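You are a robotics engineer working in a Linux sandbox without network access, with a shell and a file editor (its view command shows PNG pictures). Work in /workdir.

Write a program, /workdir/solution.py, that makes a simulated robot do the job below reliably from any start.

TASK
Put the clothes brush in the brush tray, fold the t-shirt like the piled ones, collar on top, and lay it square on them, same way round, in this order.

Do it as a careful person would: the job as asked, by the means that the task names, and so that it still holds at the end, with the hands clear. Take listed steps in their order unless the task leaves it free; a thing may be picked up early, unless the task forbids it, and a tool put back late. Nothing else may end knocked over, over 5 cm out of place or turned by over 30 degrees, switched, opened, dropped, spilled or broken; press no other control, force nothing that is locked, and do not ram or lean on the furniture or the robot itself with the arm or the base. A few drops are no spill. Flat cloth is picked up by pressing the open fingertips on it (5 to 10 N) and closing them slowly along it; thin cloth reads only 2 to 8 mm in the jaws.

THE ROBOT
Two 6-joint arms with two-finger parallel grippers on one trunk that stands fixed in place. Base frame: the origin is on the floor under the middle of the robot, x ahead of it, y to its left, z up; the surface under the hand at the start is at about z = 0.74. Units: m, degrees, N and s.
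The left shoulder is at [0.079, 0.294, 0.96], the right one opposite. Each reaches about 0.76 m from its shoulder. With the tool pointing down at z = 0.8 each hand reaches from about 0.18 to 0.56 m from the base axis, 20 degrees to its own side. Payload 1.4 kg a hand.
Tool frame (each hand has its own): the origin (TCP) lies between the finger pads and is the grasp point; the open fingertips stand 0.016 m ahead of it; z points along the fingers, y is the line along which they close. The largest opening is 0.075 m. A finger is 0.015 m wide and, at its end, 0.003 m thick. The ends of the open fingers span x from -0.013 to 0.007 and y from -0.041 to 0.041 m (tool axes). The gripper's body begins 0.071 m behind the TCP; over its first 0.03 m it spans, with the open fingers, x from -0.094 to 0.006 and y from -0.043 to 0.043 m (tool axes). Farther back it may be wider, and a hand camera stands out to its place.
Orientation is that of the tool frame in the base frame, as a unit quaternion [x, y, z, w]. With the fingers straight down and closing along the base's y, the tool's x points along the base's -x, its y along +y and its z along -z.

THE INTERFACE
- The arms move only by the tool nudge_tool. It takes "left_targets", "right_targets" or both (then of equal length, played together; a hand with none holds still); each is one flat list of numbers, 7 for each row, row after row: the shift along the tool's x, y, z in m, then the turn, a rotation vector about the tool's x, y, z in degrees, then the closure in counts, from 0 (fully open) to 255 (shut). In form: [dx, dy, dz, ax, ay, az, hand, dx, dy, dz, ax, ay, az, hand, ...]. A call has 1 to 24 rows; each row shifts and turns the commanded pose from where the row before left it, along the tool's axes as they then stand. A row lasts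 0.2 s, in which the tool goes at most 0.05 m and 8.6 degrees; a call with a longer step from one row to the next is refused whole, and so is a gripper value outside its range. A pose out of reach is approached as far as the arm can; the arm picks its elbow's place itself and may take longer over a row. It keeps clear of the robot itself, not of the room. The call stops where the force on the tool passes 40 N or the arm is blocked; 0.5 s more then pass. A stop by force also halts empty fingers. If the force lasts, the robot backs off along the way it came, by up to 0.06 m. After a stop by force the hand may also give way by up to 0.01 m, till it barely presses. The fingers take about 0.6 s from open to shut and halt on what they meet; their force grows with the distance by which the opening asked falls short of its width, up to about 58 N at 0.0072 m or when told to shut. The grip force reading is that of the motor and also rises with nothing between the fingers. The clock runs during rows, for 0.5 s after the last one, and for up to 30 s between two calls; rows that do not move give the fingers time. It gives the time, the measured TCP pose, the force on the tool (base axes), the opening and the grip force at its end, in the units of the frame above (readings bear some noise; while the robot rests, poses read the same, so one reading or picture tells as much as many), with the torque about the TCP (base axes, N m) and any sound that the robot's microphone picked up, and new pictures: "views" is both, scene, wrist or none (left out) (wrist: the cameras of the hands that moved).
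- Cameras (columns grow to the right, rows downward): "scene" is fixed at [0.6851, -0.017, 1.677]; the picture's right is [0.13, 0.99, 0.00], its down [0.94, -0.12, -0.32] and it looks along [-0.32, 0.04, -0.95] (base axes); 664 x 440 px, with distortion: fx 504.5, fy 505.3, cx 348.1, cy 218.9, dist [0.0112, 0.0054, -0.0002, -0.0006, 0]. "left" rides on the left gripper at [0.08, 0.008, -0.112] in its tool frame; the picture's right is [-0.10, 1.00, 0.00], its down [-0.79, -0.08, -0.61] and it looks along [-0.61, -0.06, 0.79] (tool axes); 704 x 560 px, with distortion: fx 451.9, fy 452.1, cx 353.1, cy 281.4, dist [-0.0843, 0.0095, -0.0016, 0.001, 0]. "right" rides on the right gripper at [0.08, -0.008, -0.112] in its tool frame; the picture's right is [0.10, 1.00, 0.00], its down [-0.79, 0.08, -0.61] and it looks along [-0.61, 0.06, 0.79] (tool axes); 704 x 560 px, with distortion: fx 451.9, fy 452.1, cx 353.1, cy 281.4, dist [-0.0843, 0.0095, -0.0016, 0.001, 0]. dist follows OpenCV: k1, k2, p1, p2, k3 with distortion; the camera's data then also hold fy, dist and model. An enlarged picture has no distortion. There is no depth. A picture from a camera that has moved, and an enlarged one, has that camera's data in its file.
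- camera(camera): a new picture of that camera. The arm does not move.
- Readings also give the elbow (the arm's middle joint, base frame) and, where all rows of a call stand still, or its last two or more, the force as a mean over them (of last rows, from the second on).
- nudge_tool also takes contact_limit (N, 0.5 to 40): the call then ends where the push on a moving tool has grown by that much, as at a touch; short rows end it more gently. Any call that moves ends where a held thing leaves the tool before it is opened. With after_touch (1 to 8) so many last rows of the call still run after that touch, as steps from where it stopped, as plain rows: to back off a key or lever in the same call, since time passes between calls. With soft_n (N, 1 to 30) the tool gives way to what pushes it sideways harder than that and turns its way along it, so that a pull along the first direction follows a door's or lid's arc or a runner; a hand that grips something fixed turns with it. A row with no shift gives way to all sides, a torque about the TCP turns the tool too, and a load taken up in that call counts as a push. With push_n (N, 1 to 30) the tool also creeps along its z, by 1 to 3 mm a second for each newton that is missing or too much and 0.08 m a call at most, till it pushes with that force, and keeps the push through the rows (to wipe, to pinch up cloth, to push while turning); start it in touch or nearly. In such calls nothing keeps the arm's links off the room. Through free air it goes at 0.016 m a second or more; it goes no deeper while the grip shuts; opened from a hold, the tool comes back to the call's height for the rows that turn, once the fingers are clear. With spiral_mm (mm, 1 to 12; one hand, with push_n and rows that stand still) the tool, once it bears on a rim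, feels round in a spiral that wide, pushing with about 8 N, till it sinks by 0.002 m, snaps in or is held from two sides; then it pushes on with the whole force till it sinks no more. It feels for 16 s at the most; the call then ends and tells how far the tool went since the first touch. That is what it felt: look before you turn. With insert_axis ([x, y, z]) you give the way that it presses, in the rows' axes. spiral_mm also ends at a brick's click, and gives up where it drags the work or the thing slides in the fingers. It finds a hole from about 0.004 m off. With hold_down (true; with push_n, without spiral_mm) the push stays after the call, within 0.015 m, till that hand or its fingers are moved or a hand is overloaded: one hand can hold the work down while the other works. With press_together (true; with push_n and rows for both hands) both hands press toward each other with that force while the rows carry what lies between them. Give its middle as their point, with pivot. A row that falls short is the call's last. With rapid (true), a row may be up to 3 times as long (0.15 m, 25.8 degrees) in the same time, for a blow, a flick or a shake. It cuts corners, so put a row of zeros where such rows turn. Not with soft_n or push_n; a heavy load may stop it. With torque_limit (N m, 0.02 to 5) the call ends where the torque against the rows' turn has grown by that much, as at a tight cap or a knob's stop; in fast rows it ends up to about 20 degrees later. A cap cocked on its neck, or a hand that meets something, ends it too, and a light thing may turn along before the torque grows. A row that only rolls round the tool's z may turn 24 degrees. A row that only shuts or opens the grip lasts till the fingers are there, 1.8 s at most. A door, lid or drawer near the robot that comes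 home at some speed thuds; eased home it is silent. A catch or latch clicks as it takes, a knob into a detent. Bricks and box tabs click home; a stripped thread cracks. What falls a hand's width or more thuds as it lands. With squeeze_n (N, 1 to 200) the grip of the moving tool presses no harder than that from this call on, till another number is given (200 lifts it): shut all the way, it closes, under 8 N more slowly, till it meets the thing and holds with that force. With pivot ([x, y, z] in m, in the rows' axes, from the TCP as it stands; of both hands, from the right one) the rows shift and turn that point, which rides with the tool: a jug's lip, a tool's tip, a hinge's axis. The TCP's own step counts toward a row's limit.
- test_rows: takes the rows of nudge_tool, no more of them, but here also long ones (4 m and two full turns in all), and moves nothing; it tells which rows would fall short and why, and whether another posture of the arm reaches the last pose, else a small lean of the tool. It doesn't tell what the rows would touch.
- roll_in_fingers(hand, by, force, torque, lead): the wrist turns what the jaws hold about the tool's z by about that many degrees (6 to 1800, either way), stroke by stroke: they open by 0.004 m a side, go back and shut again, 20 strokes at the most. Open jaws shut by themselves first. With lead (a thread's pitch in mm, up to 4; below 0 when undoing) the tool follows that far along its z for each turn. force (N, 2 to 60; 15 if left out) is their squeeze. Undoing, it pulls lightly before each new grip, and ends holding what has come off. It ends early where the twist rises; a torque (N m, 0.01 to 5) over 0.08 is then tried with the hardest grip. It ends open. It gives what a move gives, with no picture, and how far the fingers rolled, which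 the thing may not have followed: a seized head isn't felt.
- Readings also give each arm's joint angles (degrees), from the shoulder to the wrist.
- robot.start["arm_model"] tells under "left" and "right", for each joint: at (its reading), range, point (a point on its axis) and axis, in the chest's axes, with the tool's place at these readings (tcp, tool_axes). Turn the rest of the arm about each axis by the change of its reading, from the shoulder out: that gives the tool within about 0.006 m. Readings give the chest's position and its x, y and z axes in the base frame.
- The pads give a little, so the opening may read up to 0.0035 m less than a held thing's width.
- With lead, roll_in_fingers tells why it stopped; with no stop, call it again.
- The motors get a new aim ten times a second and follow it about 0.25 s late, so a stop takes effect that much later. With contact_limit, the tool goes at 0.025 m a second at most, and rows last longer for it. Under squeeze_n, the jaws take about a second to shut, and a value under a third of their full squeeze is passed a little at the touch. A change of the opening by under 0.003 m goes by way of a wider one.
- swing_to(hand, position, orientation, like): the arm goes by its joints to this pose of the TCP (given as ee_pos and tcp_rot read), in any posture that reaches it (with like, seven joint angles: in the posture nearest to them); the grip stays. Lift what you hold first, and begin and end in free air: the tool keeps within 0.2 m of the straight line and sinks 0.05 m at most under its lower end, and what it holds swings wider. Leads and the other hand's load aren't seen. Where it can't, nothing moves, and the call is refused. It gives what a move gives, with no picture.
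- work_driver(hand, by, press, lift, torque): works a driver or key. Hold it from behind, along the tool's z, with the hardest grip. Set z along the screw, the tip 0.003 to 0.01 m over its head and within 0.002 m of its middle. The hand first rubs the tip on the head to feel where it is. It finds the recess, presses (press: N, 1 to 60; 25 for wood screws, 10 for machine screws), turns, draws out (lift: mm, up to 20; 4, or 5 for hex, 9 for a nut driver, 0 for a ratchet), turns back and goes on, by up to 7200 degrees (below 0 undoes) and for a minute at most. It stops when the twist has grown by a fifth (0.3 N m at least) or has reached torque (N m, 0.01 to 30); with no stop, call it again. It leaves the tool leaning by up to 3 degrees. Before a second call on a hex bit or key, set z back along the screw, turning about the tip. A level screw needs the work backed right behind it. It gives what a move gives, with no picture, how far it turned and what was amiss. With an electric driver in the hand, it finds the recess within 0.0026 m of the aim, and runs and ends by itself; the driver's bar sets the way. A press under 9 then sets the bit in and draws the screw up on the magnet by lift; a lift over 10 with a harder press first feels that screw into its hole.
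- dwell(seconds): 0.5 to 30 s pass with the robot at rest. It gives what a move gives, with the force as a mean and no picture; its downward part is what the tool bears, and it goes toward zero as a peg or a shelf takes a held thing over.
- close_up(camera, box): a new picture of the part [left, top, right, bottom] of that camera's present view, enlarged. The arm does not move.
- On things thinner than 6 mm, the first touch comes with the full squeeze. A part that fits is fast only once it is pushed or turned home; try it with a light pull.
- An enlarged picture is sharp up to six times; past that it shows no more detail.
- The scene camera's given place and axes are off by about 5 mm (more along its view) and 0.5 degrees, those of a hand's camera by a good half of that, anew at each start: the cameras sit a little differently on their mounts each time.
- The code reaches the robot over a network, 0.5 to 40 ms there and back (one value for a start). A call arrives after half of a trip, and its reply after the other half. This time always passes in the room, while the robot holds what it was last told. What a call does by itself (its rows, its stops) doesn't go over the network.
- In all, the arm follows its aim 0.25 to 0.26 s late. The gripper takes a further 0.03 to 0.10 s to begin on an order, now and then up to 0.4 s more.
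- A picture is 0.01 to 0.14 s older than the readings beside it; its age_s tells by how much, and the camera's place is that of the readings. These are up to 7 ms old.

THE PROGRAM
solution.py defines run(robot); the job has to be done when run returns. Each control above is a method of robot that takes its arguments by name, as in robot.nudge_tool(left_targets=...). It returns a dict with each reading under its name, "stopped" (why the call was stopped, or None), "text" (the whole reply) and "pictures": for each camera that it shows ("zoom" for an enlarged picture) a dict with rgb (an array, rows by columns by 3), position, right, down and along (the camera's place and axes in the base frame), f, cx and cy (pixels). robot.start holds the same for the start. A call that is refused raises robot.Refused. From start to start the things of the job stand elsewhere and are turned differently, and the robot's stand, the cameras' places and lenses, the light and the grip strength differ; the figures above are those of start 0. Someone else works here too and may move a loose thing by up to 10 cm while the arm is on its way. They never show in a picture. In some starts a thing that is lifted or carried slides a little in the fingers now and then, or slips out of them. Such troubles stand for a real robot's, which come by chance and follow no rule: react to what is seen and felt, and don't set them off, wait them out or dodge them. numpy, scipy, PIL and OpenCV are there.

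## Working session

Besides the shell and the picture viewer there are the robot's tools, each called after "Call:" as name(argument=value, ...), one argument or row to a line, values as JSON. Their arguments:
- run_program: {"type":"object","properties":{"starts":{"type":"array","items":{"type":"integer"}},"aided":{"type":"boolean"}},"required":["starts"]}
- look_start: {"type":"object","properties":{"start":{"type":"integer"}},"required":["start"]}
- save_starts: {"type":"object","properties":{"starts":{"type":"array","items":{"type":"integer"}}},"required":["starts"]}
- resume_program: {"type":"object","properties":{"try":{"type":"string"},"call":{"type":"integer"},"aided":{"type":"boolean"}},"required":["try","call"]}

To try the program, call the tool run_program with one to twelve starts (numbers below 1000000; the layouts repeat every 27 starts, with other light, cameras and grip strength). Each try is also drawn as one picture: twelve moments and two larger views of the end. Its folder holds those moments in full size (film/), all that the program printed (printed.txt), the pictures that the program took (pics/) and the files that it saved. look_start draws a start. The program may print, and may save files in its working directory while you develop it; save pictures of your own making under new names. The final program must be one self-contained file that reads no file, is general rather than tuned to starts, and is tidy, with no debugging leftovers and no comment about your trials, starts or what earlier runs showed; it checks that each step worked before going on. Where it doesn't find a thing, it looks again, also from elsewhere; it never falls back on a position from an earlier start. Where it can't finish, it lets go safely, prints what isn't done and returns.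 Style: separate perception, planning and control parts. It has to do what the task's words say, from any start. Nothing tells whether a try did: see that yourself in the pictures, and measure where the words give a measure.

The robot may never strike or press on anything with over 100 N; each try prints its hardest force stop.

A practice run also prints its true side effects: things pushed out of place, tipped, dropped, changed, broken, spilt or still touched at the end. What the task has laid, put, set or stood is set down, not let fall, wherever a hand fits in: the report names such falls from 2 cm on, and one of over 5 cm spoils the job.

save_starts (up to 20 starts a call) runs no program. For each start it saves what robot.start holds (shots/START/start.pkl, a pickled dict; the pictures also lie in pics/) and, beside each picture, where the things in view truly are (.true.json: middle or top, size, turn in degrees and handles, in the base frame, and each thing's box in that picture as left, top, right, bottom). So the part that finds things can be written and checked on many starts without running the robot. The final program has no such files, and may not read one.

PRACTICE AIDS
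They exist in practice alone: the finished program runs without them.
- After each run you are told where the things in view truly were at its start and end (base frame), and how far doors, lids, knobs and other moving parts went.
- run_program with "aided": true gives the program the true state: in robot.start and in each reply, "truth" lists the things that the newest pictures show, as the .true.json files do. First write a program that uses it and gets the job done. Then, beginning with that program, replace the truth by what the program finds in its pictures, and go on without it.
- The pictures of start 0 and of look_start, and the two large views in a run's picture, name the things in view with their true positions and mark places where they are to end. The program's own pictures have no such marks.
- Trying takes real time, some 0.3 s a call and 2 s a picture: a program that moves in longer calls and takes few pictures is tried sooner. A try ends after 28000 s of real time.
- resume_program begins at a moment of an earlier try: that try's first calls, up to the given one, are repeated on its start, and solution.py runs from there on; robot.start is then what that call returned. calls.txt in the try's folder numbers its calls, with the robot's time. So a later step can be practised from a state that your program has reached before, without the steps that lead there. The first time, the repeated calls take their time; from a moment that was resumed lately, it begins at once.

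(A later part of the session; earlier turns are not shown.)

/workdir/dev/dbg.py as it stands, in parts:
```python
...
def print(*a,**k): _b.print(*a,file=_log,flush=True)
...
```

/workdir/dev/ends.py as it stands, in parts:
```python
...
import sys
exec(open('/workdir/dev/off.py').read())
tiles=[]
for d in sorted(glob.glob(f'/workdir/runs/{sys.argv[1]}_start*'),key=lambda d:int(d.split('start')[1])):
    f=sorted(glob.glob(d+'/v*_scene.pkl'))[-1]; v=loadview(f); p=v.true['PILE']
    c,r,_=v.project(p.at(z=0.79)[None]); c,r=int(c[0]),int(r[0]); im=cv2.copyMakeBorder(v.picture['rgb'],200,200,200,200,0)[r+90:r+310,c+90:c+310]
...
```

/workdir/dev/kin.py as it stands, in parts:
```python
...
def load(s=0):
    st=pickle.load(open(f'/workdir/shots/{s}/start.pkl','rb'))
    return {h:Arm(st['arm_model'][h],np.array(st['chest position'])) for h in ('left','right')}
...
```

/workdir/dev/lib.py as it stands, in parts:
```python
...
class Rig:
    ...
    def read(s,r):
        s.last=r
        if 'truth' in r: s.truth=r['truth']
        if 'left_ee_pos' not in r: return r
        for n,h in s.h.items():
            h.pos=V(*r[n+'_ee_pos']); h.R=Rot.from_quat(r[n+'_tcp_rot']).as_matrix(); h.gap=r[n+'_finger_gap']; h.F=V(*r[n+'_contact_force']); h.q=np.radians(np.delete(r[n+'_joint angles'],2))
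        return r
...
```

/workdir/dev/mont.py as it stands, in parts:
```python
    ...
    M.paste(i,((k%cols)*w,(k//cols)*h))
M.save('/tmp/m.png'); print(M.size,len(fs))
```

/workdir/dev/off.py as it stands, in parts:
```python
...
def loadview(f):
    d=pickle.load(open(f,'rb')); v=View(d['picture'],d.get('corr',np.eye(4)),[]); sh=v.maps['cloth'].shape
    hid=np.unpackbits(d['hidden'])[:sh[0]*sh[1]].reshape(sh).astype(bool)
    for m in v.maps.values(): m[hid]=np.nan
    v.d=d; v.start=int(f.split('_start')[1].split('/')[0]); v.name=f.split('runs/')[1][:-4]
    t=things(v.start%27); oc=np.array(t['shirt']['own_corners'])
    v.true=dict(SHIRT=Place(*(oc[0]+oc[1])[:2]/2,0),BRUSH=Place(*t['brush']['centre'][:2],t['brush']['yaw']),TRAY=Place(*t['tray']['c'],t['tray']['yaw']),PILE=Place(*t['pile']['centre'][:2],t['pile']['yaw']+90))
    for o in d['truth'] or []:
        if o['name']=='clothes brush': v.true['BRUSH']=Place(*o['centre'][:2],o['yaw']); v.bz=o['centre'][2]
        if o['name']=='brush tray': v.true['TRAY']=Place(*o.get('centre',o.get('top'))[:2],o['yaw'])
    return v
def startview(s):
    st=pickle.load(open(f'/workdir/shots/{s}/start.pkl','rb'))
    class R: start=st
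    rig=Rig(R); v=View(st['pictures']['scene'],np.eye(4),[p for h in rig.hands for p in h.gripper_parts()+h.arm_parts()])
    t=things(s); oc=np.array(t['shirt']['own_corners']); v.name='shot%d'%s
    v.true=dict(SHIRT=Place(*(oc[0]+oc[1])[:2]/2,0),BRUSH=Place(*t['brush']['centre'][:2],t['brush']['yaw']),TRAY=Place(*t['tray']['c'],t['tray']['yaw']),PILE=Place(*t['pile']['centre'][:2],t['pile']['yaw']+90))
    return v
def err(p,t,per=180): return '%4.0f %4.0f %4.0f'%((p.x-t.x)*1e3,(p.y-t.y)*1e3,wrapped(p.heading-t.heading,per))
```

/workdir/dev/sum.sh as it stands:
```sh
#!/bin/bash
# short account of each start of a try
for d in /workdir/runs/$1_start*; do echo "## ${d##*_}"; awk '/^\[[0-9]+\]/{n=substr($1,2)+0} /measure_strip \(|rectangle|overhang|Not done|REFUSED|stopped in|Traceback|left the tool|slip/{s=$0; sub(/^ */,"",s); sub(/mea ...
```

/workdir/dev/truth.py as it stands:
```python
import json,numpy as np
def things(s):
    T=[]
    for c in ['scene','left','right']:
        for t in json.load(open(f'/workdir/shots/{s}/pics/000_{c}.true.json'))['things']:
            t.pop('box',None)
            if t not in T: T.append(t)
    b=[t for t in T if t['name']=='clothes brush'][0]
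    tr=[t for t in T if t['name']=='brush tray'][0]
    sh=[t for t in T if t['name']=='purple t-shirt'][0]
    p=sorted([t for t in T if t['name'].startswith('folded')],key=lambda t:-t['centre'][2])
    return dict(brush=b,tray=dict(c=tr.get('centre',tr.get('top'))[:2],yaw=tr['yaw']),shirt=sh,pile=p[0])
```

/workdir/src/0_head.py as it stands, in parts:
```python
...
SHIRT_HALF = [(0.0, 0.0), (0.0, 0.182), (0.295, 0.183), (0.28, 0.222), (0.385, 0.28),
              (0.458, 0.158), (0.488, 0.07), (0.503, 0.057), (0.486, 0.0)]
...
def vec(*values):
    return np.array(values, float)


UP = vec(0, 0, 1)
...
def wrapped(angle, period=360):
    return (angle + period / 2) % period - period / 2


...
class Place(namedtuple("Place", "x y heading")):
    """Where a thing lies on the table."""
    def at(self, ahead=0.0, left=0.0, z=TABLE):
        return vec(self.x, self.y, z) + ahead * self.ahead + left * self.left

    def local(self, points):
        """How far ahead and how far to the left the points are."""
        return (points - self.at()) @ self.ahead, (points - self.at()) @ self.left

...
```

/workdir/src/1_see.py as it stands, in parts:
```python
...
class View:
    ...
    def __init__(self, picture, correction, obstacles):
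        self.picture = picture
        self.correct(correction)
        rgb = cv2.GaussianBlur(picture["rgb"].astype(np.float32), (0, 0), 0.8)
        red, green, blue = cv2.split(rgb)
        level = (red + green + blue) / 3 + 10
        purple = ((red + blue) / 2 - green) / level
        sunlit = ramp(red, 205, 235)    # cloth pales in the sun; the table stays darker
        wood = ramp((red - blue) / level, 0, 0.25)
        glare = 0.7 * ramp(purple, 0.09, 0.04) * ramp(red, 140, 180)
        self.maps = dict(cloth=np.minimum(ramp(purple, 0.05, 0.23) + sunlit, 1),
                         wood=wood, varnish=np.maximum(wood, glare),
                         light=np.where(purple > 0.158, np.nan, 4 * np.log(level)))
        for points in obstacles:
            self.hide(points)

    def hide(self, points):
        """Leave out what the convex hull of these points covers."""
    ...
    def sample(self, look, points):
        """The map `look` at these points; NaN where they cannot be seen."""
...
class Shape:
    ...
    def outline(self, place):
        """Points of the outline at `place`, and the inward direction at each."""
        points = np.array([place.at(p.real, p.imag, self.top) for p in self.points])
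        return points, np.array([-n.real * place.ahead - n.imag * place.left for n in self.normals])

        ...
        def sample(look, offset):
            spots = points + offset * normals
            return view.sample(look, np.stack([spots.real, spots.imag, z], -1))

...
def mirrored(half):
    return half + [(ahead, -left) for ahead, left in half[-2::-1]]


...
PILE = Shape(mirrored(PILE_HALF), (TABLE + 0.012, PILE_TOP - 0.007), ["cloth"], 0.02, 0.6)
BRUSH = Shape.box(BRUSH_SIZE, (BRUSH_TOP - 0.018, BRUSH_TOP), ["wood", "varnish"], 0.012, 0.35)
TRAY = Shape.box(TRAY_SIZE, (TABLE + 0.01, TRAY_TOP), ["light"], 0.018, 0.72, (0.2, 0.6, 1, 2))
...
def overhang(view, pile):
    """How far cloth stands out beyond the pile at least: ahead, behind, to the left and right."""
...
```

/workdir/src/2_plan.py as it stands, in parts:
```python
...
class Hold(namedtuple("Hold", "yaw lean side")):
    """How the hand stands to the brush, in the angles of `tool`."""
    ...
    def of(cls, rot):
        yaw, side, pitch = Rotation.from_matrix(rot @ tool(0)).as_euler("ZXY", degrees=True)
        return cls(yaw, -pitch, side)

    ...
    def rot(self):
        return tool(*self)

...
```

```bash
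cd /workdir; cat > /tmp/b4.py <<'E'
exec(open('/workdir/dev/off.py').read())
items=pickle.load(open('/tmp/items.pkl','rb'))
for p,c,f in items:
    if c!='scene' or f[0]!=0.52: continue
    v=loadview(p); t=v.true['BRUSH']; tr=v.true['TRAY']
    if t.y>-0.1: continue
    n=int(p.split('/v')[1][:3]); fs=sorted(glob.glob(os.path.dirname(p)+'/v*_scene.pkl')); k=fs.index(p)
    o=''
    for q in fs[k-3:k-1]:
        w=loadview(q); pos,rot,gap=w.d['hands']['right']; b=[x for x in w.d['truth'] if x['name']=='clothes brush']
        if b: o+=' | in hand %s tilt %s'%(np.round(rot.T@(vec(*b[0]['centre'])-pos)*1e3),b[0]['tilt'])
    a,l=tr.local(t.at()); print(p[14:26],'%4.0f %4.0f %4.0f'%(a*1e3,l*1e3,wrapped(t.heading-tr.heading,180)),np.round(Hold.of(rot)),o)
E
python3 /tmp/b4.py
```

```text
026_start0/v    3  -10   -3 [69. 30. -4.]  | in hand [ 9. -3. 15.] tilt 4 | in hand [11. -0. 13.] tilt 14
026_start13/   -4   -2    1 [116.   0.  -0.]  | in hand [-7.  1. 11.] tilt 1 | in hand [-6.  1. 11.] tilt 2
026_start4/v   19    8  -12 [ 69.  33. -25.]  | in hand [23. -3.  9.] tilt 23 | in hand [19.  2.  9.] tilt 39
029_start10/    4   -9    8 [-44.  30.  12.]  | in hand [-1. -2. 13.] tilt 10 | in hand [ 1. -3. 13.] tilt 12
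029_start13/   -1    0   -1 [115.   0.  -1.]  | in hand [-2.  1. 14.] tilt 2 | in hand [-2. -0. 14.] tilt 3
029_start17/   -0  -11   13 [ 98.   0. -15.]  | in hand [-8.  6. 11.] tilt 7 | in hand [-7.  4. 13.] tilt 13
029_start18/    5    1   -3 [-101.    1.    8.]  | in hand [-0.  2. 19.] tilt 31 | in hand [-6.  2. 19.] tilt 31
029_start22/    3   -4   -5 [ 74.  30. -10.]  | in hand [ 9. -4. 20.] tilt 7 | in hand [13. -1. 20.] tilt 16
029_start4/v  -28    8   16 [-54.  33.  25.]  | in hand [19. -7. 11.] tilt 7 | in hand [21. -7. 11.] tilt 10
032_start18/    1    8    0 [-101.    1.    8.]  | in hand [ 2.  2. 13.] tilt 27 | in hand [-2.  0. 13.] tilt 22
032_start19/  -11    4   -1 [-65.  30.   1.]  | in hand [11. -3.  9.] tilt 2 | in hand [11.  1.  7.] tilt 5
032_start20/    8    3    3 [ 77.  30. -16.]  | in hand [20. -6.  7.] tilt 17 | in hand [15. -4.  4.] tilt 33
032_start24/  -28   -7    2 [-81.  29.  12.]  | in hand [24. -8.  5.] tilt 2 | in hand [26. -3. -0.] tilt 3
032_start31/  -24  -28    0 [ 95.  30. -34.]  | in hand [-16.  -5.  26.] tilt 25 | in hand [-19.   0.  25.] tilt 48
032_start43/  -18  -11    2 [ 73.  30. -16.]  | in hand [-6.  2. 17.] tilt 11 | in hand [-6. -0. 19.] tilt 18
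032_start6/v   -4   -4    0 [100.  -0.   0.]  | in hand [-1.  4. 10.] tilt 2 | in hand [-2.  4.  9.] tilt 2
032_start70/   -3   -8   -7 [ 61.  30. -16.]  | in hand [ 3.  4. 11.] tilt 9 | in hand [ 2.  2. 13.] tilt 16
032_start71/    7  -10   10 [-82.  30.  16.]  | in hand [ 5. -3. 12.] tilt 6 | in hand [ 3. -1. 13.] tilt 12
```

```bash
cd /workdir; cat > /tmp/o.py <<'E'
exec(open('/workdir/dev/off.py').read())
from PIL import Image
ims=[]
for s in (19,43,71):
    f=sorted(glob.glob('/workdir/runs/032_start%d/v*_scene.pkl'%s))[-1]; v=loadview(f)
    ims+= [v.picture['rgb'], np.repeat(np.uint8(np.nan_to_num(v.maps['cloth'],nan=0.3)*255)[...,None],3,2)]
M=np.vstack([np.hstack(ims[0::2]),np.hstack(ims[1::2])]); Image.fromarray(M).resize((1600,1600*M.shape[0]//M.shape[1])).save('/tmp/m.png')
E
python3 /tmp/o.py
```

```text
(no output)
```

View /tmp/m.png

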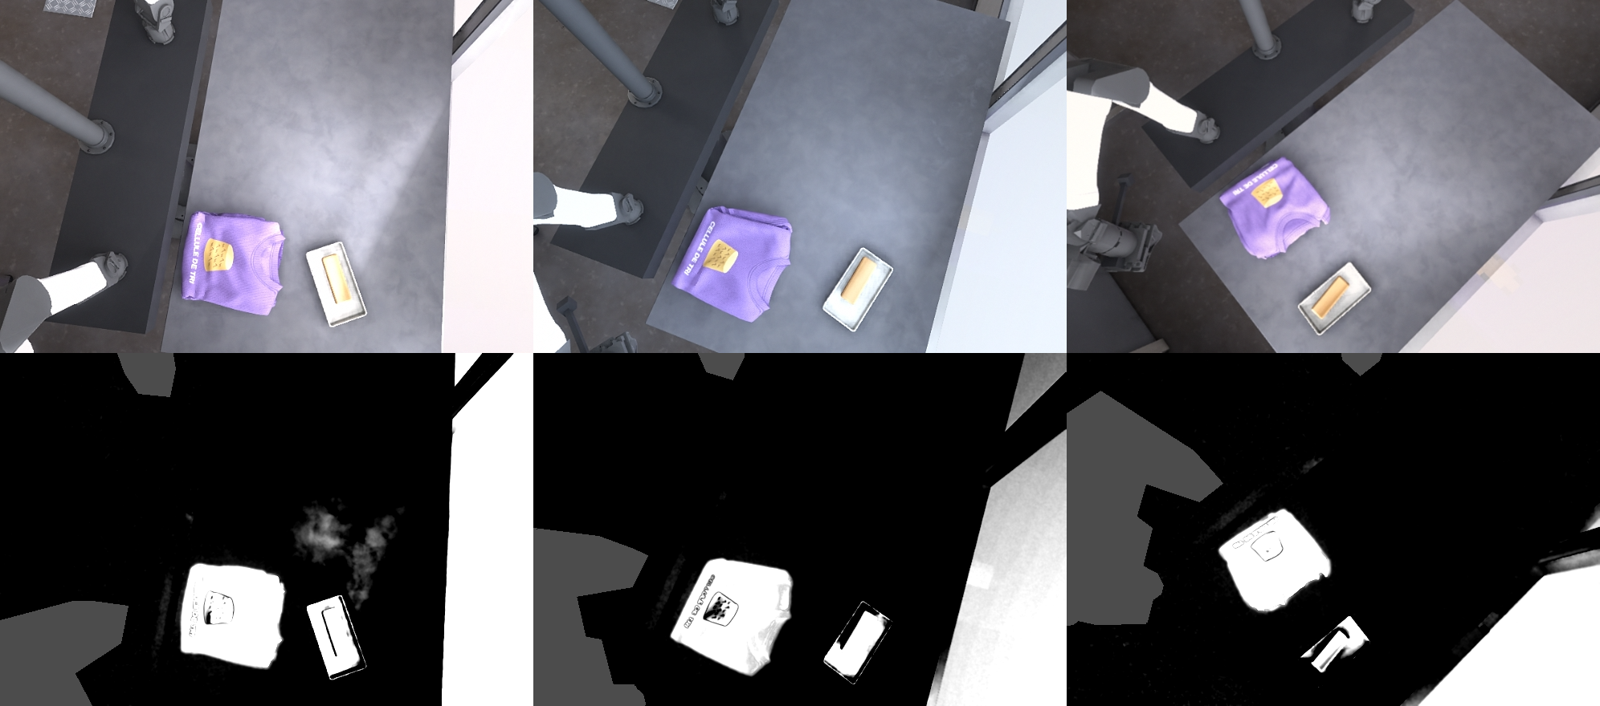

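```bash
cd /workdir; ls shots | wc -l; cat > /tmp/px.py <<'E'
exec(open('/workdir/dev/off.py').read())
from matplotlib.path import Path
E
python3 -c "import matplotlib; print(matplotlib.__version__)"; cat dev/truth.py | head -30
cat > /tmp/px.py <<'E'
exec(open('/workdir/dev/off.py').read())
xs,ys=np.meshgrid(np.arange(0.22,0.76,0.004),np.arange(-0.42,0.52,0.004)); G=np.stack([xs,ys,np.full_like(xs,0.742)],-1)
def mask(poly):
    m=np.zeros(xs.shape,'u1'); cv2.fillPoly(m,[np.int32((np.array(poly)[:,:2]-[0.22,-0.42])/0.004)],1); return m>0
out=[]
def take(v,kind):
    t=v.true; sh=mask([t['SHIRT'].at(a,l) for a,l in mirrored(SHIRT_HALF)])
    rgb=cv2.GaussianBlur(v.picture['rgb'].astype('f4'),(0,0),0.8)
    for k in range(3): v.maps['c%d'%k]=np.where(np.isnan(v.maps['cloth']),np.nan,rgb[...,k])
    for S,n,m in ((BRUSH,'BRUSH',0.02),(TRAY,'TRAY',0.03),(PILE,'PILE',0.03)):
        p,i=S.outline(t[n]); p=p-m*i; q=p.copy(); q[:,2]=0.74; v.hide(np.vstack([p+0.005*UP,q]))
    C=np.stack([v.sample('c%d'%k,G) for k in range(3)],-1); ok=np.isfinite(C[...,0])
    it=6 if kind=='scene' else 9
    out.append((v.name,kind,C[ok&ndimage.binary_erosion(sh,iterations=it)],C[ok&~ndimage.binary_dilation(sh,iterations=it)]))
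for s in sorted(map(int,os.listdir('/workdir/shots'))): take(startview(s),'scene')
for f in sorted(glob.glob('/workdir/runs/0[23][2-9]*/v019_scene.pkl')): take(loadview(f),'scene')
for f in sorted(glob.glob('/workdir/runs/0[23][269]*/v0[01][0-9]_[lr]*.pkl')): take(loadview(f),'hand')
pickle.dump(out,open('/tmp/px.pkl','wb')); print(len(out))
E
python3 /tmp/px.py
```

```text
80
import json,numpy as np
def things(s):
    T=[]
    for c in ['scene','left','right']:
        for t in json.load(open(f'/workdir/shots/{s}/pics/000_{c}.true.json'))['things']:
            t.pop('box',None)
            if t not in T: T.append(t)
    b=[t for t in T if t['name']=='clothes brush'][0]
    tr=[t for t in T if t['name']=='brush tray'][0]
    sh=[t for t in T if t['name']=='purple t-shirt'][0]
    p=sorted([t for t in T if t['name'].startswith('folded')],key=lambda t:-t['centre'][2])
    return dict(brush=b,tray=dict(c=tr.get('centre',tr.get('top'))[:2],yaw=tr['yaw']),shirt=sh,pile=p[0])
211Traceback (most recent call last):
  File "<string>", line 1, in <module>
    import matplotlib; print(matplotlib.__version__)
    ^^^^^^^^^^^^^^^^^
ModuleNotFoundError: No module named 'matplotlib'
```

```bash
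cd /workdir; cat > /tmp/px2.py <<'E'
import pickle,numpy as np,cv2
out=pickle.load(open('/tmp/px.pkl','rb'))
def ramp(v,a,b): return np.clip((v-a)/(b-a),0,1)
P=[]
for kind in('scene','hand'):
  for fx,fy in ((lambda r,g,b:(g-100)*3,lambda r,g,b:400-((r+b)/2-g)*5),(lambda r,g,b:(b-100)*3,lambda r,g,b:400-((r+b)/2-g)*5),(lambda r,g,b:(r-100)*3,lambda r,g,b:400-(b-100)*2.5)):
    im=np.zeros((480,480,3),'f4')
    for n,k,c,t in out:
        if k!=kind: continue
        for ch,a in((2,c),(1,t)):
            if len(a)==0: continue
            x,y=fx(*a.T).astype(int),fy(*a.T).astype(int); ok=(x>=0)&(x<480)&(y>=0)&(y<480)
            np.add.at(im[...,ch],(y[ok],x[ok]),1)
    im=np.uint8(np.clip(np.log1p(im)*60,0,255))
    for q in range(0,480,60): cv2.line(im,(q,470),(q,480),(255,255,255)); cv2.putText(im,str(100+q//3),(q,468),0,0.35,(255,255,255))
    for q in range(0,480,50): cv2.line(im,(0,q),(10,q),(255,255,255))
    P.append(im)
cv2.imwrite('/tmp/m.png',np.vstack([np.hstack(P[:3]),np.hstack(P[3:])]))
E
python3 /tmp/px2.py
```

```text
(no output)
```

View /tmp/m.png

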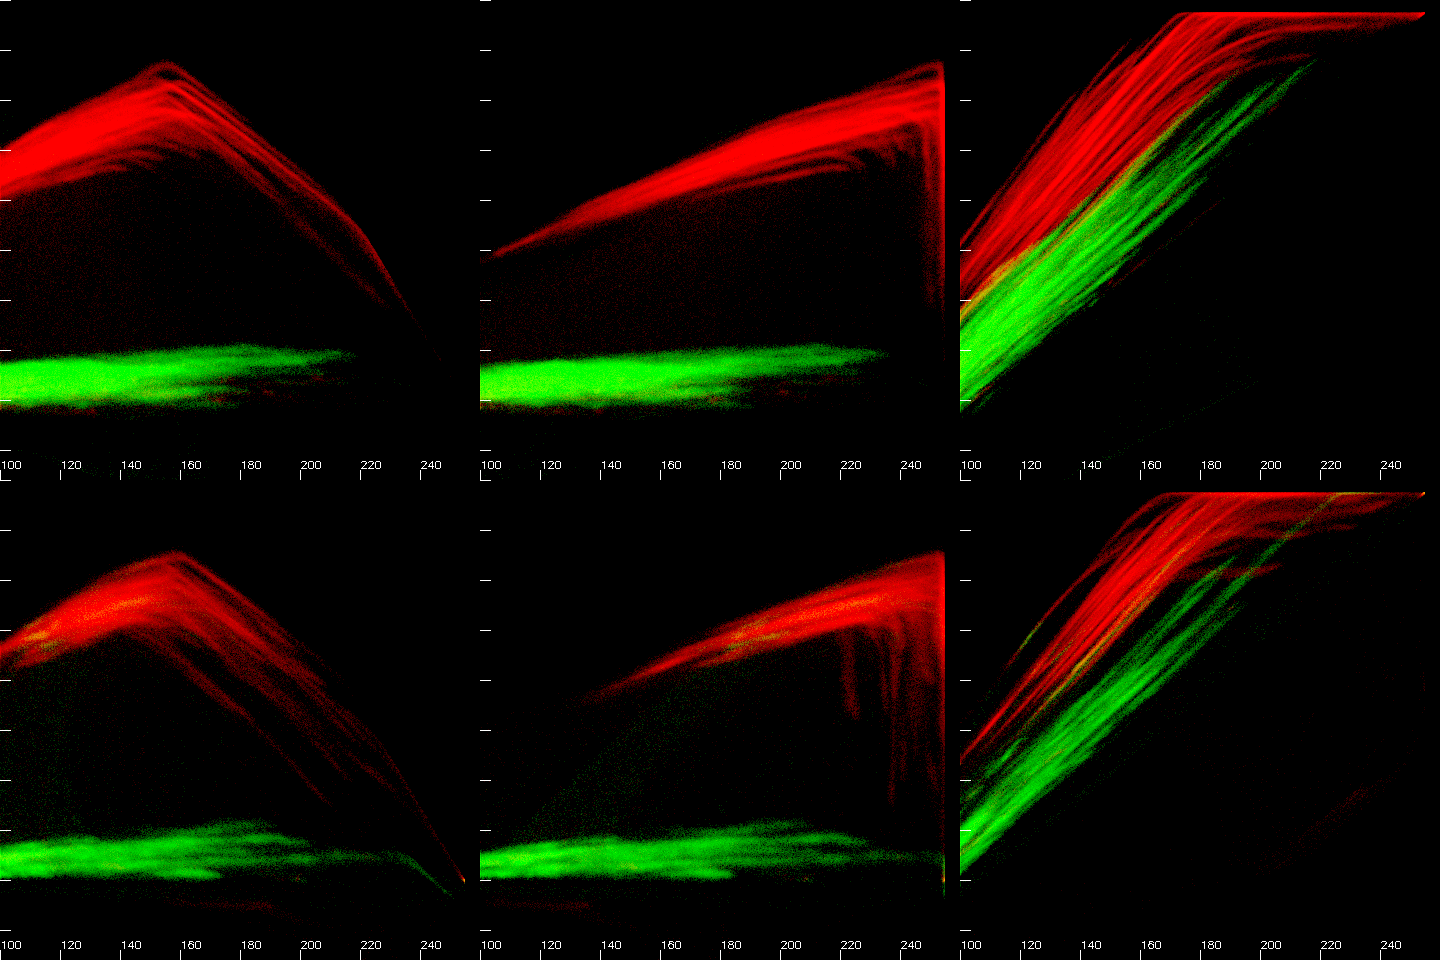

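```bash
cd /workdir; python3 - <<'E'
p='src/1_see.py'; s=open(p).read()
old=s[s.index('        purple = ((red + blue)'):s.index('        for points in obstacles:')]
new='''        purple = (red + blue) / 2 - green
        # Cloth pales in the sun, in the end to white; the table stays darker than that.
        plain, full = np.minimum(0.05 * level, 10), np.minimum(0.23 * level, 128 - green / 2)
        cloth = ramp(purple, plain, np.maximum(full, 2 * plain)) + ramp(red, 238, 250)
        wood = ramp((red - blue) / level, 0, 0.25)
        glare = 0.7 * ramp(purple / level, 0.09, 0.04) * ramp(red, 140, 180)
        self.maps = dict(cloth=np.minimum(cloth, 1), wood=wood, varnish=np.maximum(wood, glare),
                         light=np.where(purple > 0.158 * level, np.nan, 4 * np.log(level)))
'''
s=s.replace(old,new).replace('["wood", "varnish"], 0.012, 0.35','["wood", "varnish"], 0.012, 0.45')
open(p,'w').write(s)
E
cat > /tmp/px3.py <<'E'
import pickle,numpy as np
out=pickle.load(open('/tmp/px.pkl','rb'))
def ramp(v,a,b): return np.clip((v-a)/(b-a),0,1)
def new(red,green,blue):
    level=(red+green+blue)/3+10; purple = (red + blue) / 2 - green
    plain, full = np.minimum(0.05 * level, 10), np.minimum(0.23 * level, 128 - green / 2)
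    return ramp(purple, plain, np.maximum(full, 2 * plain)) + ramp(red, 238, 250)
def old(red,green,blue):
    level=(red+green+blue)/3+10; purple = (red + blue) / 2 - green
    return ramp(purple/level,0.05,0.23)+ramp(red,205,235)
for n,k,c,t in out:
    if len(c)<50 or len(t)<50: continue
    r=[(np.mean(f(*c.T)<0.6),np.mean(f(*t.T)>0.35)) for f in(old,new)]
    if np.max(r)>0.012: print(n,np.round(np.array(r)*100,1).tolist())
E
python3 /tmp/px3.py
cat > /tmp/o2.py <<'E'
exec(open('/workdir/dev/off.py').read())
import re
for d in sorted(glob.glob('/workdir/runs/0[23][29]_*')):
    if not os.path.exists(d+'/log.txt'): continue
    f=sorted(glob.glob(d+'/v*_scene.pkl'))[-1]; v=loadview(f)
    m=re.findall(r'fit PILE .* -> \((\S+) (\S+) (\S+)\)',open(d+'/log.txt').read())[1]
    print(v.name,overhang(v.hide(TRAY.outline(v.true['TRAY'])[0]),Place(*map(float,m))))
E
python3 /tmp/o2.py
```

```text
shot0 [[3.1, 0.0], [3.1, 0.0]]
shot2 [[4.9, 0.0], [4.9, 0.0]]
shot3 [[1.2, 0.1], [1.2, 0.1]]
shot4 [[10.6, 0.0], [10.6, 0.0]]
shot5 [[4.6, 0.0], [4.6, 0.0]]
shot6 [[4.6, 0.0], [4.6, 0.0]]
shot7 [[4.3, 0.0], [4.3, 0.0]]
shot8 [[4.0, 0.0], [3.9, 0.0]]
shot9 [[3.9, 0.0], [3.9, 0.0]]
shot10 [[2.0, 0.0], [2.0, 0.0]]
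shot11 [[9.4, 0.5], [9.4, 0.5]]
shot12 [[4.9, 0.0], [4.9, 0.0]]
shot13 [[3.9, 0.0], [3.9, 0.0]]
shot14 [[1.5, 0.0], [1.5, 0.0]]
shot15 [[5.0, 0.0], [5.0, 0.0]]
shot16 [[6.2, 0.0], [6.2, 0.0]]
shot17 [[4.2, 0.0], [4.2, 0.0]]
shot18 [[5.9, 0.1], [5.6, 0.1]]
shot19 [[5.0, 0.0], [5.0, 0.0]]
shot20 [[3.5, 0.0], [3.5, 0.0]]
shot21 [[3.4, 0.0], [3.4, 0.0]]
shot24 [[2.9, 0.0], [2.9, 0.0]]
shot25 [[11.5, 0.0], [11.5, 0.0]]
shot26 [[2.6, 0.0], [2.6, 0.0]]
shot27 [[3.7, 0.0], [3.7, 0.0]]
shot28 [[7.4, 0.0], [7.4, 0.0]]
shot29 [[4.4, 0.0], [4.4, 0.0]]
shot30 [[4.3, 0.0], [4.3, 0.0]]
shot31 [[1.7, 0.0], [1.7, 0.0]]
shot32 [[4.9, 0.0], [4.9, 0.0]]
shot33 [[3.5, 0.0], [3.5, 0.0]]
shot34 [[4.2, 0.0], [4.2, 0.0]]
shot35 [[8.6, 0.0], [8.6, 0.0]]
shot37 [[2.1, 0.0], [2.1, 0.0]]
shot38 [[3.2, 0.0], [3.2, 0.0]]
shot39 [[2.5, 0.0], [2.5, 0.0]]
shot41 [[5.5, 0.0], [5.5, 0.0]]
shot42 [[7.5, 0.0], [7.5, 0.0]]
shot43 [[4.3, 0.0], [4.3, 0.0]]
shot44 [[1.4, 0.0], [1.4, 0.0]]
shot45 [[2.2, 0.0], [2.2, 0.0]]
shot47 [[7.9, 0.0], [7.9, 0.0]]
shot48 [[3.2, 0.0], [3.2, 0.0]]
shot49 [[3.7, 0.0], [3.7, 0.0]]
shot50 [[2.2, 0.0], [2.2, 0.0]]
shot51 [[2.5, 0.0], [2.5, 0.0]]
shot52 [[4.4, 0.0], [4.4, 0.0]]
shot54 [[6.4, 0.0], [6.4, 0.0]]
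shot55 [[5.4, 0.0], [5.4, 0.0]]
shot56 [[1.2, 0.7], [1.2, 0.7]]
shot57 [[5.7, 0.0], [5.7, 0.0]]
shot58 [[3.9, 0.0], [3.9, 0.0]]
shot59 [[5.8, 0.0], [5.8, 0.0]]
shot60 [[5.6, 0.0], [5.6, 0.0]]
shot61 [[7.3, 0.0], [7.3, 0.0]]
shot62 [[2.2, 0.0], [2.2, 0.0]]
shot64 [[2.4, 0.0], [2.4, 0.0]]
shot65 [[4.3, 0.0], [4.3, 0.0]]
shot66 [[2.4, 0.0], [2.4, 0.0]]
shot68 [[6.5, 0.0], [6.5, 0.0]]
shot69 [[4.2, 0.0], [4.2, 0.0]]
shot70 [[2.7, 0.0], [2.7, 0.0]]
shot71 [[3.5, 0.0], [3.5, 0.0]]
shot72 [[3.2, 0.0], [3.2, 0.0]]
shot73 [[3.3, 0.0], [3.1, 0.0]]
shot74 [[6.0, 0.0], [6.0, 0.0]]
shot75 [[3.5, 0.0], [3.5, 0.0]]
shot76 [[3.0, 0.0], [3.0, 0.0]]
shot77 [[4.0, 0.0], [4.0, 0.0]]
shot78 [[4.6, 0.1], [4.6, 0.0]]
shot79 [[5.3, 0.0], [5.3, 0.0]]
026_start0/v010_left [[0.0, 2.2], [0.0, 2.2]]
026_start4/v010_left [[0.1, 2.2], [0.1, 2.2]]
026_start4/v013_right [[0.0, 1.9], [0.0, 1.9]]
029_start10/v013_right [[0.0, 7.4], [0.0, 7.4]]
029_start10/v015_right [[0.0, 3.0], [0.0, 3.0]]
029_start10/v017_right [[0.0, 4.6], [0.0, 4.6]]
029_start17/v010_left [[0.0, 1.2], [0.0, 1.2]]
029_start17/v015_right [[1.7, 0.0], [1.7, 0.0]]
029_start17/v017_right [[10.6, 0.0], [10.6, 0.0]]
029_start18/v013_right [[0.0, 17.4], [0.1, 17.4]]
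029_start18/v015_right [[0.0, 3.1], [0.0, 3.1]]
029_start22/v008_left [[10.1, 0.0], [10.1, 0.0]]
029_start22/v010_left [[2.6, 0.0], [2.6, 0.0]]
029_start22/v017_right [[0.0, 7.3], [0.0, 7.3]]
029_start4/v010_left [[0.1, 2.7], [0.1, 2.7]]
029_start4/v013_right [[0.0, 2.1], [0.0, 2.1]]
032_start18/v008_left [[1.5, 0.0], [0.0, 0.0]]
032_start18/v013_right [[0.0, 16.4], [0.0, 16.4]]
032_start18/v015_right [[0.0, 3.0], [0.0, 3.0]]
032_start19/v013_right [[0.1, 2.5], [0.6, 2.5]]
032_start19/v015_right [[3.4, 22.9], [3.4, 0.0]]
032_start19/v017_right [[16.3, 0.0], [16.2, 0.0]]
032_start20/v008_left [[0.1, 10.2], [0.4, 10.2]]
032_start20/v010_left [[0.0, 3.0], [0.0, 3.0]]
032_start20/v017_right [[1.1, 24.8], [1.2, 24.8]]
032_start24/v013_right [[2.2, 45.8], [4.1, 45.8]]
032_start24/v015_right [[2.0, 8.9], [2.4, 8.9]]
032_start24/v017_right [[11.3, 30.0], [17.8, 29.1]]
032_start31/v008_left [[0.0, 1.7], [0.0, 1.7]]
032_start31/v010_left [[0.0, 4.3], [0.0, 4.3]]
032_start31/v013_right [[0.0, 2.7], [0.0, 2.7]]
032_start43/v013_right [[2.5, 0.0], [2.5, 0.0]]
032_start43/v017_right [[0.4, 5.5], [0.7, 5.5]]
032_start70/v013_right [[2.8, 0.0], [2.5, 0.0]]
032_start70/v015_right [[15.0, 0.0], [4.7, 0.0]]
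032_start70/v017_right [[1.3, 12.2], [1.2, 12.2]]
032_start71/v010_left [[0.0, 2.3], [0.0, 2.4]]
032_start71/v017_right [[5.4, 0.1], [5.4, 0.1]]
029_start10/v118_scene [0.003 0.007 0.01  0.   ]
029_start13/v130_scene [0.    0.027 0.    0.   ]
029_start17/v151_scene [0.004 0.009 0.014 0.023]
029_start18/v130_scene [0.024 0.    0.022 0.01 ]
029_start22/v148_scene [0.004 0.021 0.    0.003]
029_start4/v121_scene [0.002 0.    0.012 0.   ]
032_start18/v127_scene [0.02  0.    0.017 0.002]
032_start19/v127_scene [0.01  0.001 0.012 0.001]
032_start20/v121_scene [0.006 0.    0.002 0.009]
032_start24/v129_scene [0.015 0.    0.    0.   ]
032_start31/v131_scene [0.006 0.    0.024 0.   ]
032_start43/v153_scene [0.022 0.    0.023 0.022]
032_start6/v140_scene [0.004 0.001 0.021 0.   ]
032_start70/v161_scene [0.003 0.002 0.001 0.002]
032_start71/v163_scene [0.023 0.    0.02  0.016]
```

```bash
cd /workdir; cat > /tmp/o3.py <<'E'
exec(open('/workdir/dev/off.py').read())
from PIL import Image
import re
rows=[]
for s,extra in ((24,['v013_right','v017_right']),(20,['v017_right']),(19,[]),(18,[])):
    d='/workdir/runs/032_start%d/'%s
    ns=re.findall(r'\[(\d+)\] cam (\w+) <sharpen<pinch<fold_sleeve',open(d+'log.txt').read())
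    for n in extra+['v%03d_%s'%(int(a),b) for a,b in ns]:
        v=loadview(d+n+'.pkl')
        rows.append(np.vstack([cv2.imread(d+n+'.jpg')[...,::-1], np.repeat(np.uint8(np.nan_to_num(v.maps['cloth'],nan=0.3)*255)[...,None],3,2)]))
while len(rows)%6: rows.append(rows[0]*0)
M=np.vstack([np.hstack(rows[i:i+6]) for i in range(0,len(rows),6)]); Image.fromarray(M).resize((1800,1800*M.shape[0]//M.shape[1])).save('/tmp/m.png')
E
python3 /tmp/o3.py
```

```text
(no output)
```

View /tmp/m.png

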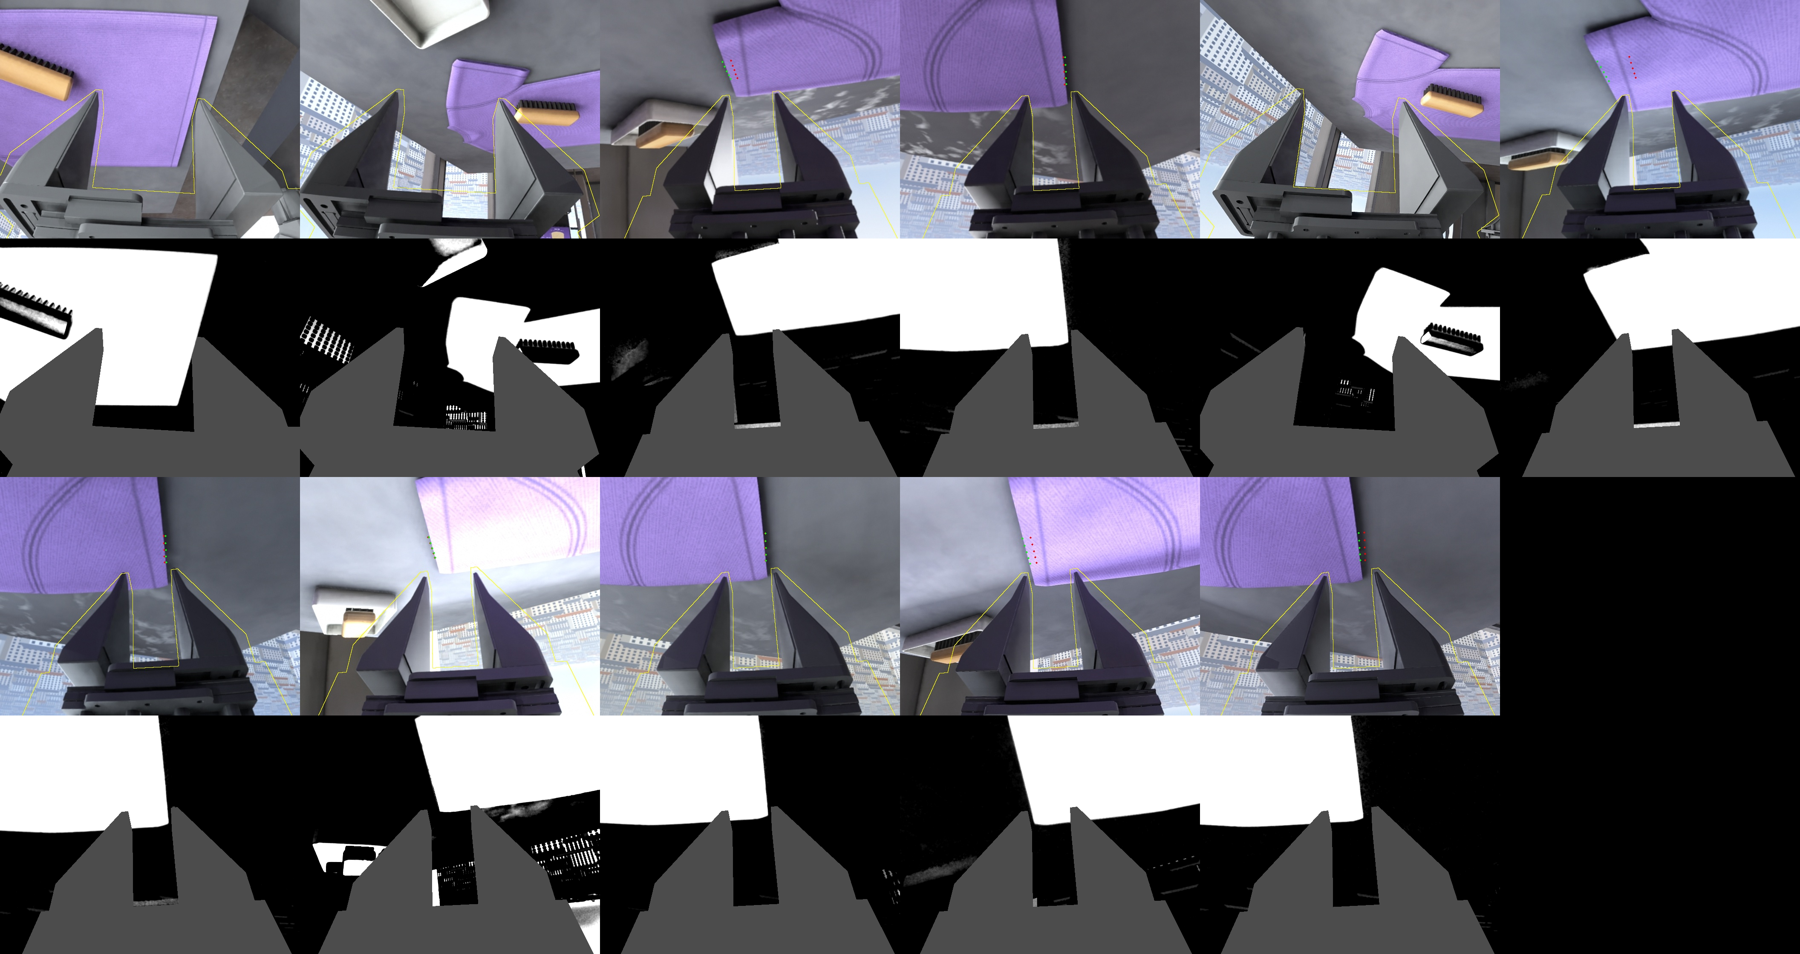

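```bash
cd /workdir; grep -h "sharpen" runs/0[23][29]_*/log.txt | grep moved | awk '{for(i=1;i<=NF;i++) if($i=="moved") printf "%s ", $(i+1)}'; echo; cat dev/ends.py; PX=330 python3 dev/crops.py 032 '^<stack_shirt$' 5 | tail -2; cat dev/crops.py
```

```text
-6 4 10 7 4 -13 -5 5 5 3 -0 3 4 -18 -11 -6 3 6 10 4 -6 -2 1 4 -2 -24 0 6 5 4 3 -0 -1 -14 -9 -8 10 -2 -2 8 -6 5 3 -4 -1 -3 1 -0 4 7 -3 -5 -26 -1 12 6 2 3 -6 -1 3 2 0 -1 4 -14 -10 -0 4 2 1 4 -14 8 2 11 9 -7 -2 -8 0 6 2 4 1 -2 -18 4 6 4 9 -0 3 -16 -13 -0 -2 3 8 2 -2 
# ends.py TRY [cols]: top-down crops round the pile from the last scene view of each start
import sys
exec(open('/workdir/dev/off.py').read())
tiles=[]
for d in sorted(glob.glob(f'/workdir/runs/{sys.argv[1]}_start*'),key=lambda d:int(d.split('start')[1])):
    f=sorted(glob.glob(d+'/v*_scene.pkl'))[-1]; v=loadview(f); p=v.true['PILE']
    c,r,_=v.project(p.at(z=0.79)[None]); c,r=int(c[0]),int(r[0]); im=cv2.copyMakeBorder(v.picture['rgb'],200,200,200,200,0)[r+90:r+310,c+90:c+310]
    im=cv2.resize(im,(440,440),interpolation=cv2.INTER_CUBIC); cv2.putText(im,d.split('_')[-1],(4,18),0,0.6,(255,255,0),2); tiles.append(im)
n=int(sys.argv[2]) if len(sys.argv)>2 else 3
tiles+=[tiles[0]*0]*(-len(tiles)%n)
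cv2.imwrite('/tmp/m.png',np.vstack([np.hstack(tiles[i:i+n]) for i in range(0,len(tiles),n)])[...,::-1])
# crops.py TRY PATTERN [cols] [which]: rectified top-down crops round the shirt for scene views whose log line matches
import sys,re
exec(open('/workdir/dev/off.py').read())
tiles=[]; half=float(os.environ.get('H',0.17)); px=int(os.environ.get('PX',300))
for d in sorted(glob.glob(f'/workdir/runs/{sys.argv[1]}_start*'),key=lambda d:int(d.split('start')[1])):
  for pat in sys.argv[2].split(','):
    ns=[int(m.group(1)) for m in re.finditer(r'^\[(\d+)\] cam scene (.*)$',open(d+'/log.txt').read(),re.M) if re.search(pat,m.group(2))]
    if not ns: tiles.append(np.zeros((px,px,3),'u1')); continue
    n=ns[-1]; v=loadview(f'{d}/v{n:03d}_scene.pkl')
    t=[o for o in v.d['truth'] or [] if o['name']=='purple t-shirt']
    c=np.array(t[0]['centre']) if t else v.true['PILE'].at(z=0.815)
    if 'stack_shirt$' in pat: c=v.true['PILE'].at(z=0.815)
    s=np.linspace(half,-half,px); g=c+np.stack([*np.meshgrid(s,s,indexing='ij'),np.zeros((px,px))],-1)
    col,row,_=v.project(g); im=cv2.remap(v.picture['rgb'],col.astype('f4'),row.astype('f4'),cv2.INTER_CUBIC)
    if 'stack_shirt$' in pat:
        o=PILE.outline(v.true['PILE'])[0]
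        for p in o: cv2.circle(im,(int((half-(p[1]-c[1]))/2/half*px),int((half-(p[0]-c[0]))/2/half*px)),1,(0,255,0),-1)
    cv2.putText(im,d.split('_start')[-1]+' #%d'%n,(4,16),0,0.55,(255,255,0),2); tiles.append(im)
n=int(sys.argv[3]) if len(sys.argv)>3 else 6
tiles+=[tiles[0]*0]*(-len(tiles)%n)
cv2.imwrite('/tmp/m.png',np.vstack([np.hstack(tiles[i:i+n]) for i in range(0,len(tiles),n)])[...,::-1])
```

View /tmp/m.png

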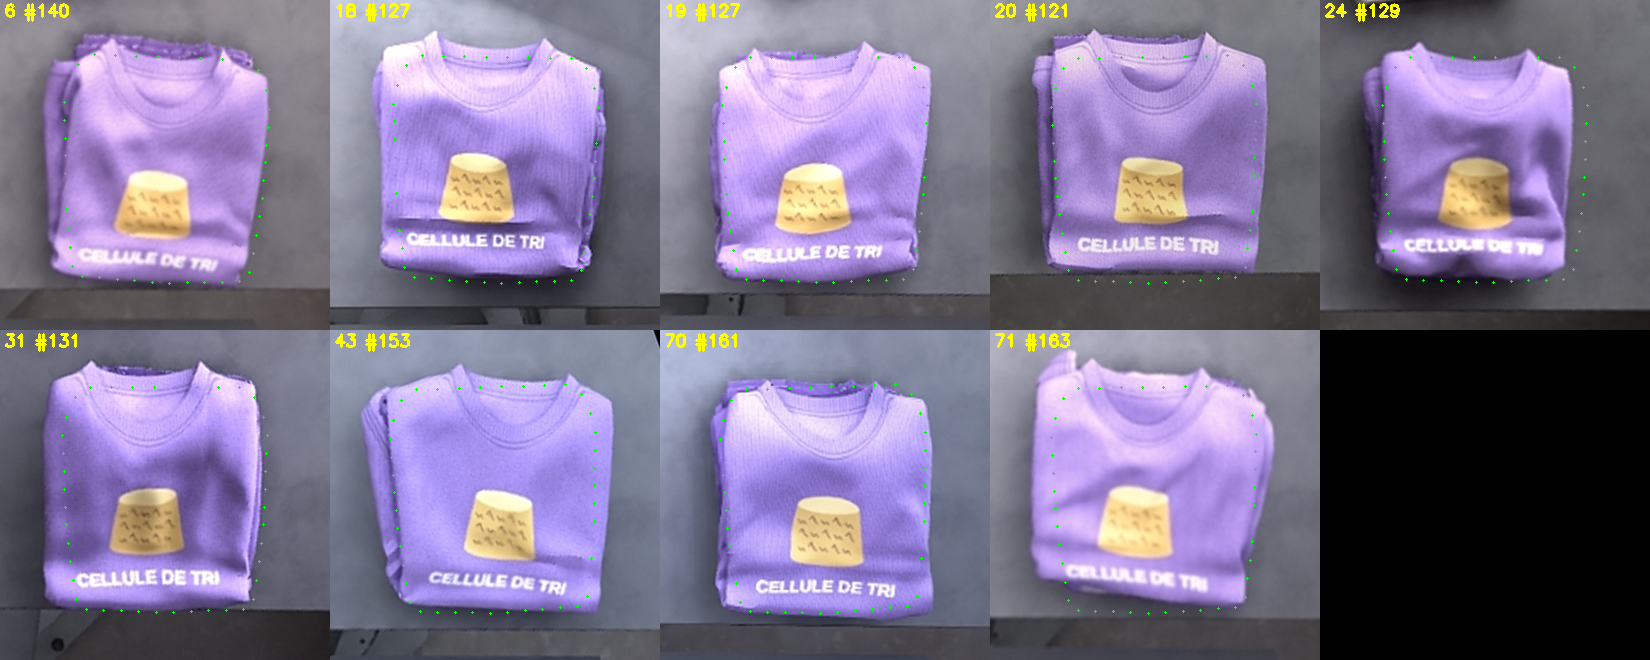

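```bash
cd /workdir; cat > /tmp/e.py <<'E'
exec(open('/workdir/dev/off.py').read())
import re
for d in sorted(glob.glob('/workdir/runs/%s_*'%sys.argv[1])):
    f=sorted(glob.glob(d+'/v*_scene.pkl'))[-1]; v=loadview(f); p=v.true['PILE']; L=open(d+'/log.txt').read()
    m=Place(*map(float,re.findall(r'fit PILE .* -> \((\S+) (\S+) (\S+)\)',L)[1]))
    T=v.d['truth']; sh=[t for t in T if t['name']=='purple t-shirt'][0]
    top=sorted([t for t in T if t['name'].startswith('folded')],key=lambda t:-t['centre'][2])[0]
    loc=lambda q:np.int32(np.round(np.array(p.local(np.array(q))).T*1e3)).tolist()
    print(d[14:],'est',loc(m.at()),round(m.heading-p.heading),'mean',loc(sh['centre']),'neck',loc(sh['neck']),'top',sh['top_z'],'c',loc(sh['corners']),re.findall(r'rectangle .*\) (.*)',L)[-1])
print(sh); print(top)
E
python3 /tmp/e.py 032; dev/sum.sh 032 | grep -v pinch | grep -A14 -E "start43|start71" | cut -c1-150
```

```text
032_start18 est [2, 2] -1 mean [-4, 5] neck [121, 7] top 0.844 c [[-101, 110], [-99, -106], [101, -107], [120, 109]] 0.244 x 0.231
032_start19 est [4, 2] 0 mean [-7, 6] neck [109, 12] top 0.84 c [[-105, 109], [-101, -98], [102, -110], [99, 105]] 0.249 x 0.218
032_start20 est [4, 3] 2 mean [3, 0] neck [121, -6] top 0.834 c [[113, 111], [-96, 110], [-104, -102], [108, -117]] 0.250 x 0.225
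032_start24 est [-1, 4] 1 mean [-7, 11] neck [113, 0] top 0.85 c [[-100, 106], [-102, -75], [103, -94], [114, 100]] 0.243 x 0.213
032_start31 est [5, -1] -1 mean [-2, 18] neck [120, 19] top 0.838 c [[113, 120], [-111, 116], [-101, -87], [114, -93]] 0.247 x 0.223
032_start43 est [-4, 6] -1 mean [5, -11] neck [123, -32] top 0.836 c [[-95, 91], [-115, -108], [98, -134], [114, 115]] 0.246 x 0.224
032_start6 est [4, 3] 0 mean [-9, 7] neck [108, -3] top 0.84 c [[-109, 103], [-119, -84], [96, -105], [105, 114]] 0.249 x 0.219
032_start70 est [-1, 2] -1 mean [-9, -4] neck [105, -7] top 0.847 c [[113, 84], [-104, 105], [-112, -111], [101, -110]] 0.243 x 0.221
032_start71 est [4, 3] -2 mean [7, 4] neck [121, 4] top 0.839 c [[-80, 122], [-107, -90], [93, -119], [145, 93]] 0.252 x 0.225
{'name': 'purple t-shirt', 'centre': [0.338, -0.297, 0.813], 'corners': [[0.249, -0.18, 0.811], [0.226, -0.393, 0.83], [0.426, -0.418, 0.816], [0.474, -0.205, 0.79]], 'top_z': 0.839, 'own_corners': [[0.478, -0.212, 0.796], [0.429, -0.414, 0.774], [0.393, -0.307, 0.811], [0.373, -0.312, 0.822]], 'lies_open': 0.31, 'neck': [0.452, -0.295, 0.813]}
{'name': 'folded purple t-shirt', 'centre': [0.331, -0.301, 0.792], 'size': [0.215, 0.244, 0.021], 'yaw': -89.0, 'tilt': 0, 'foot_top_z': [0.781, 0.802]}
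## start43
27 [27] nudge <carry_brush<stow_brush t=24.8 real=50 stopped in row 8 (right hand): the held thing left the tool; the commanded pose is now the measur
27 r [ 0.53  -0.026  0.822] e[-77  93  -3] a28 F[3 4 0] gap 0.0227 stopped in row 8 (right hand): the held thing left the tool; the commanded pose is 
78 strip (0.206 0.156 -1.0) L [138 156 133 107 103 101 94] R [120 119 118 117 107 102 97]
88 strip (0.276 0.161 -1.0) L [138 165 145 113 103 99 88] R [107 110 109 111 103 105 103]
102 strip (0.274 0.159 -1.0) L [114 118 118 114 106 102 88] R [104 106 106 108 103 104 103]
121 rectangle (0.445 0.165 -3.0) 0.250 x 0.219
133 rectangle (0.339 0.079 190.5) 0.247 x 0.225
134 rectangle (0.340 0.079 190.2) 0.246 x 0.224
153 overhang [0.022 0.    0.023 0.021]
## start6
66 strip (0.220 0.136 0.0) L [131 158 137 104 98 101 101] R [114 114 114 111 105 99 87]
76 strip (0.272 0.129 0.0) L [132 159 144 105 99 102 102] R [107 107 107 104 101 95 89]
90 strip (0.270 0.132 0.0) L [99 102 102 102 99 99 99] R [108 111 108 108 105 99 90]
108 rectangle (0.463 0.138 0.0) 0.246 x 0.216
--
## start71
27 [27] nudge <carry_brush<stow_brush t=25.4 real=46 stopped in row 8 (right hand): the held thing left the tool; the commanded pose is now the measur
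27 r [ 0.543 -0.05   0.823] e[-60  99  -2] a16 F[-3  1  0] gap 0.024 stopped in row 8 (right hand): the held thing left the tool; the commanded pose i
76 strip (0.216 0.148 -1.6) L [124 160 140 106 103 109 106] R [125 127 123 118 112 106 104]
85 strip (0.275 0.142 -1.6) L [128 159 142 108 108 113 110] R [123 122 121 116 110 104 105]
99 strip (0.273 0.146 -1.6) L [99 103 104 103 109 109 105] R [128 130 126 121 115 107 107]
112 strip (0.270 0.144 -1.6) L [97 98 102 104 110 107 94] R [106 102 89 99 105 112 118]
131 rectangle (0.440 0.127 -2.5) 0.261 x 0.231
143 rectangle (0.368 0.076 180.0) 0.255 x 0.225
144 rectangle (0.368 0.078 180.0) 0.252 x 0.225
163 overhang [0.023 0.    0.022 0.016]
```

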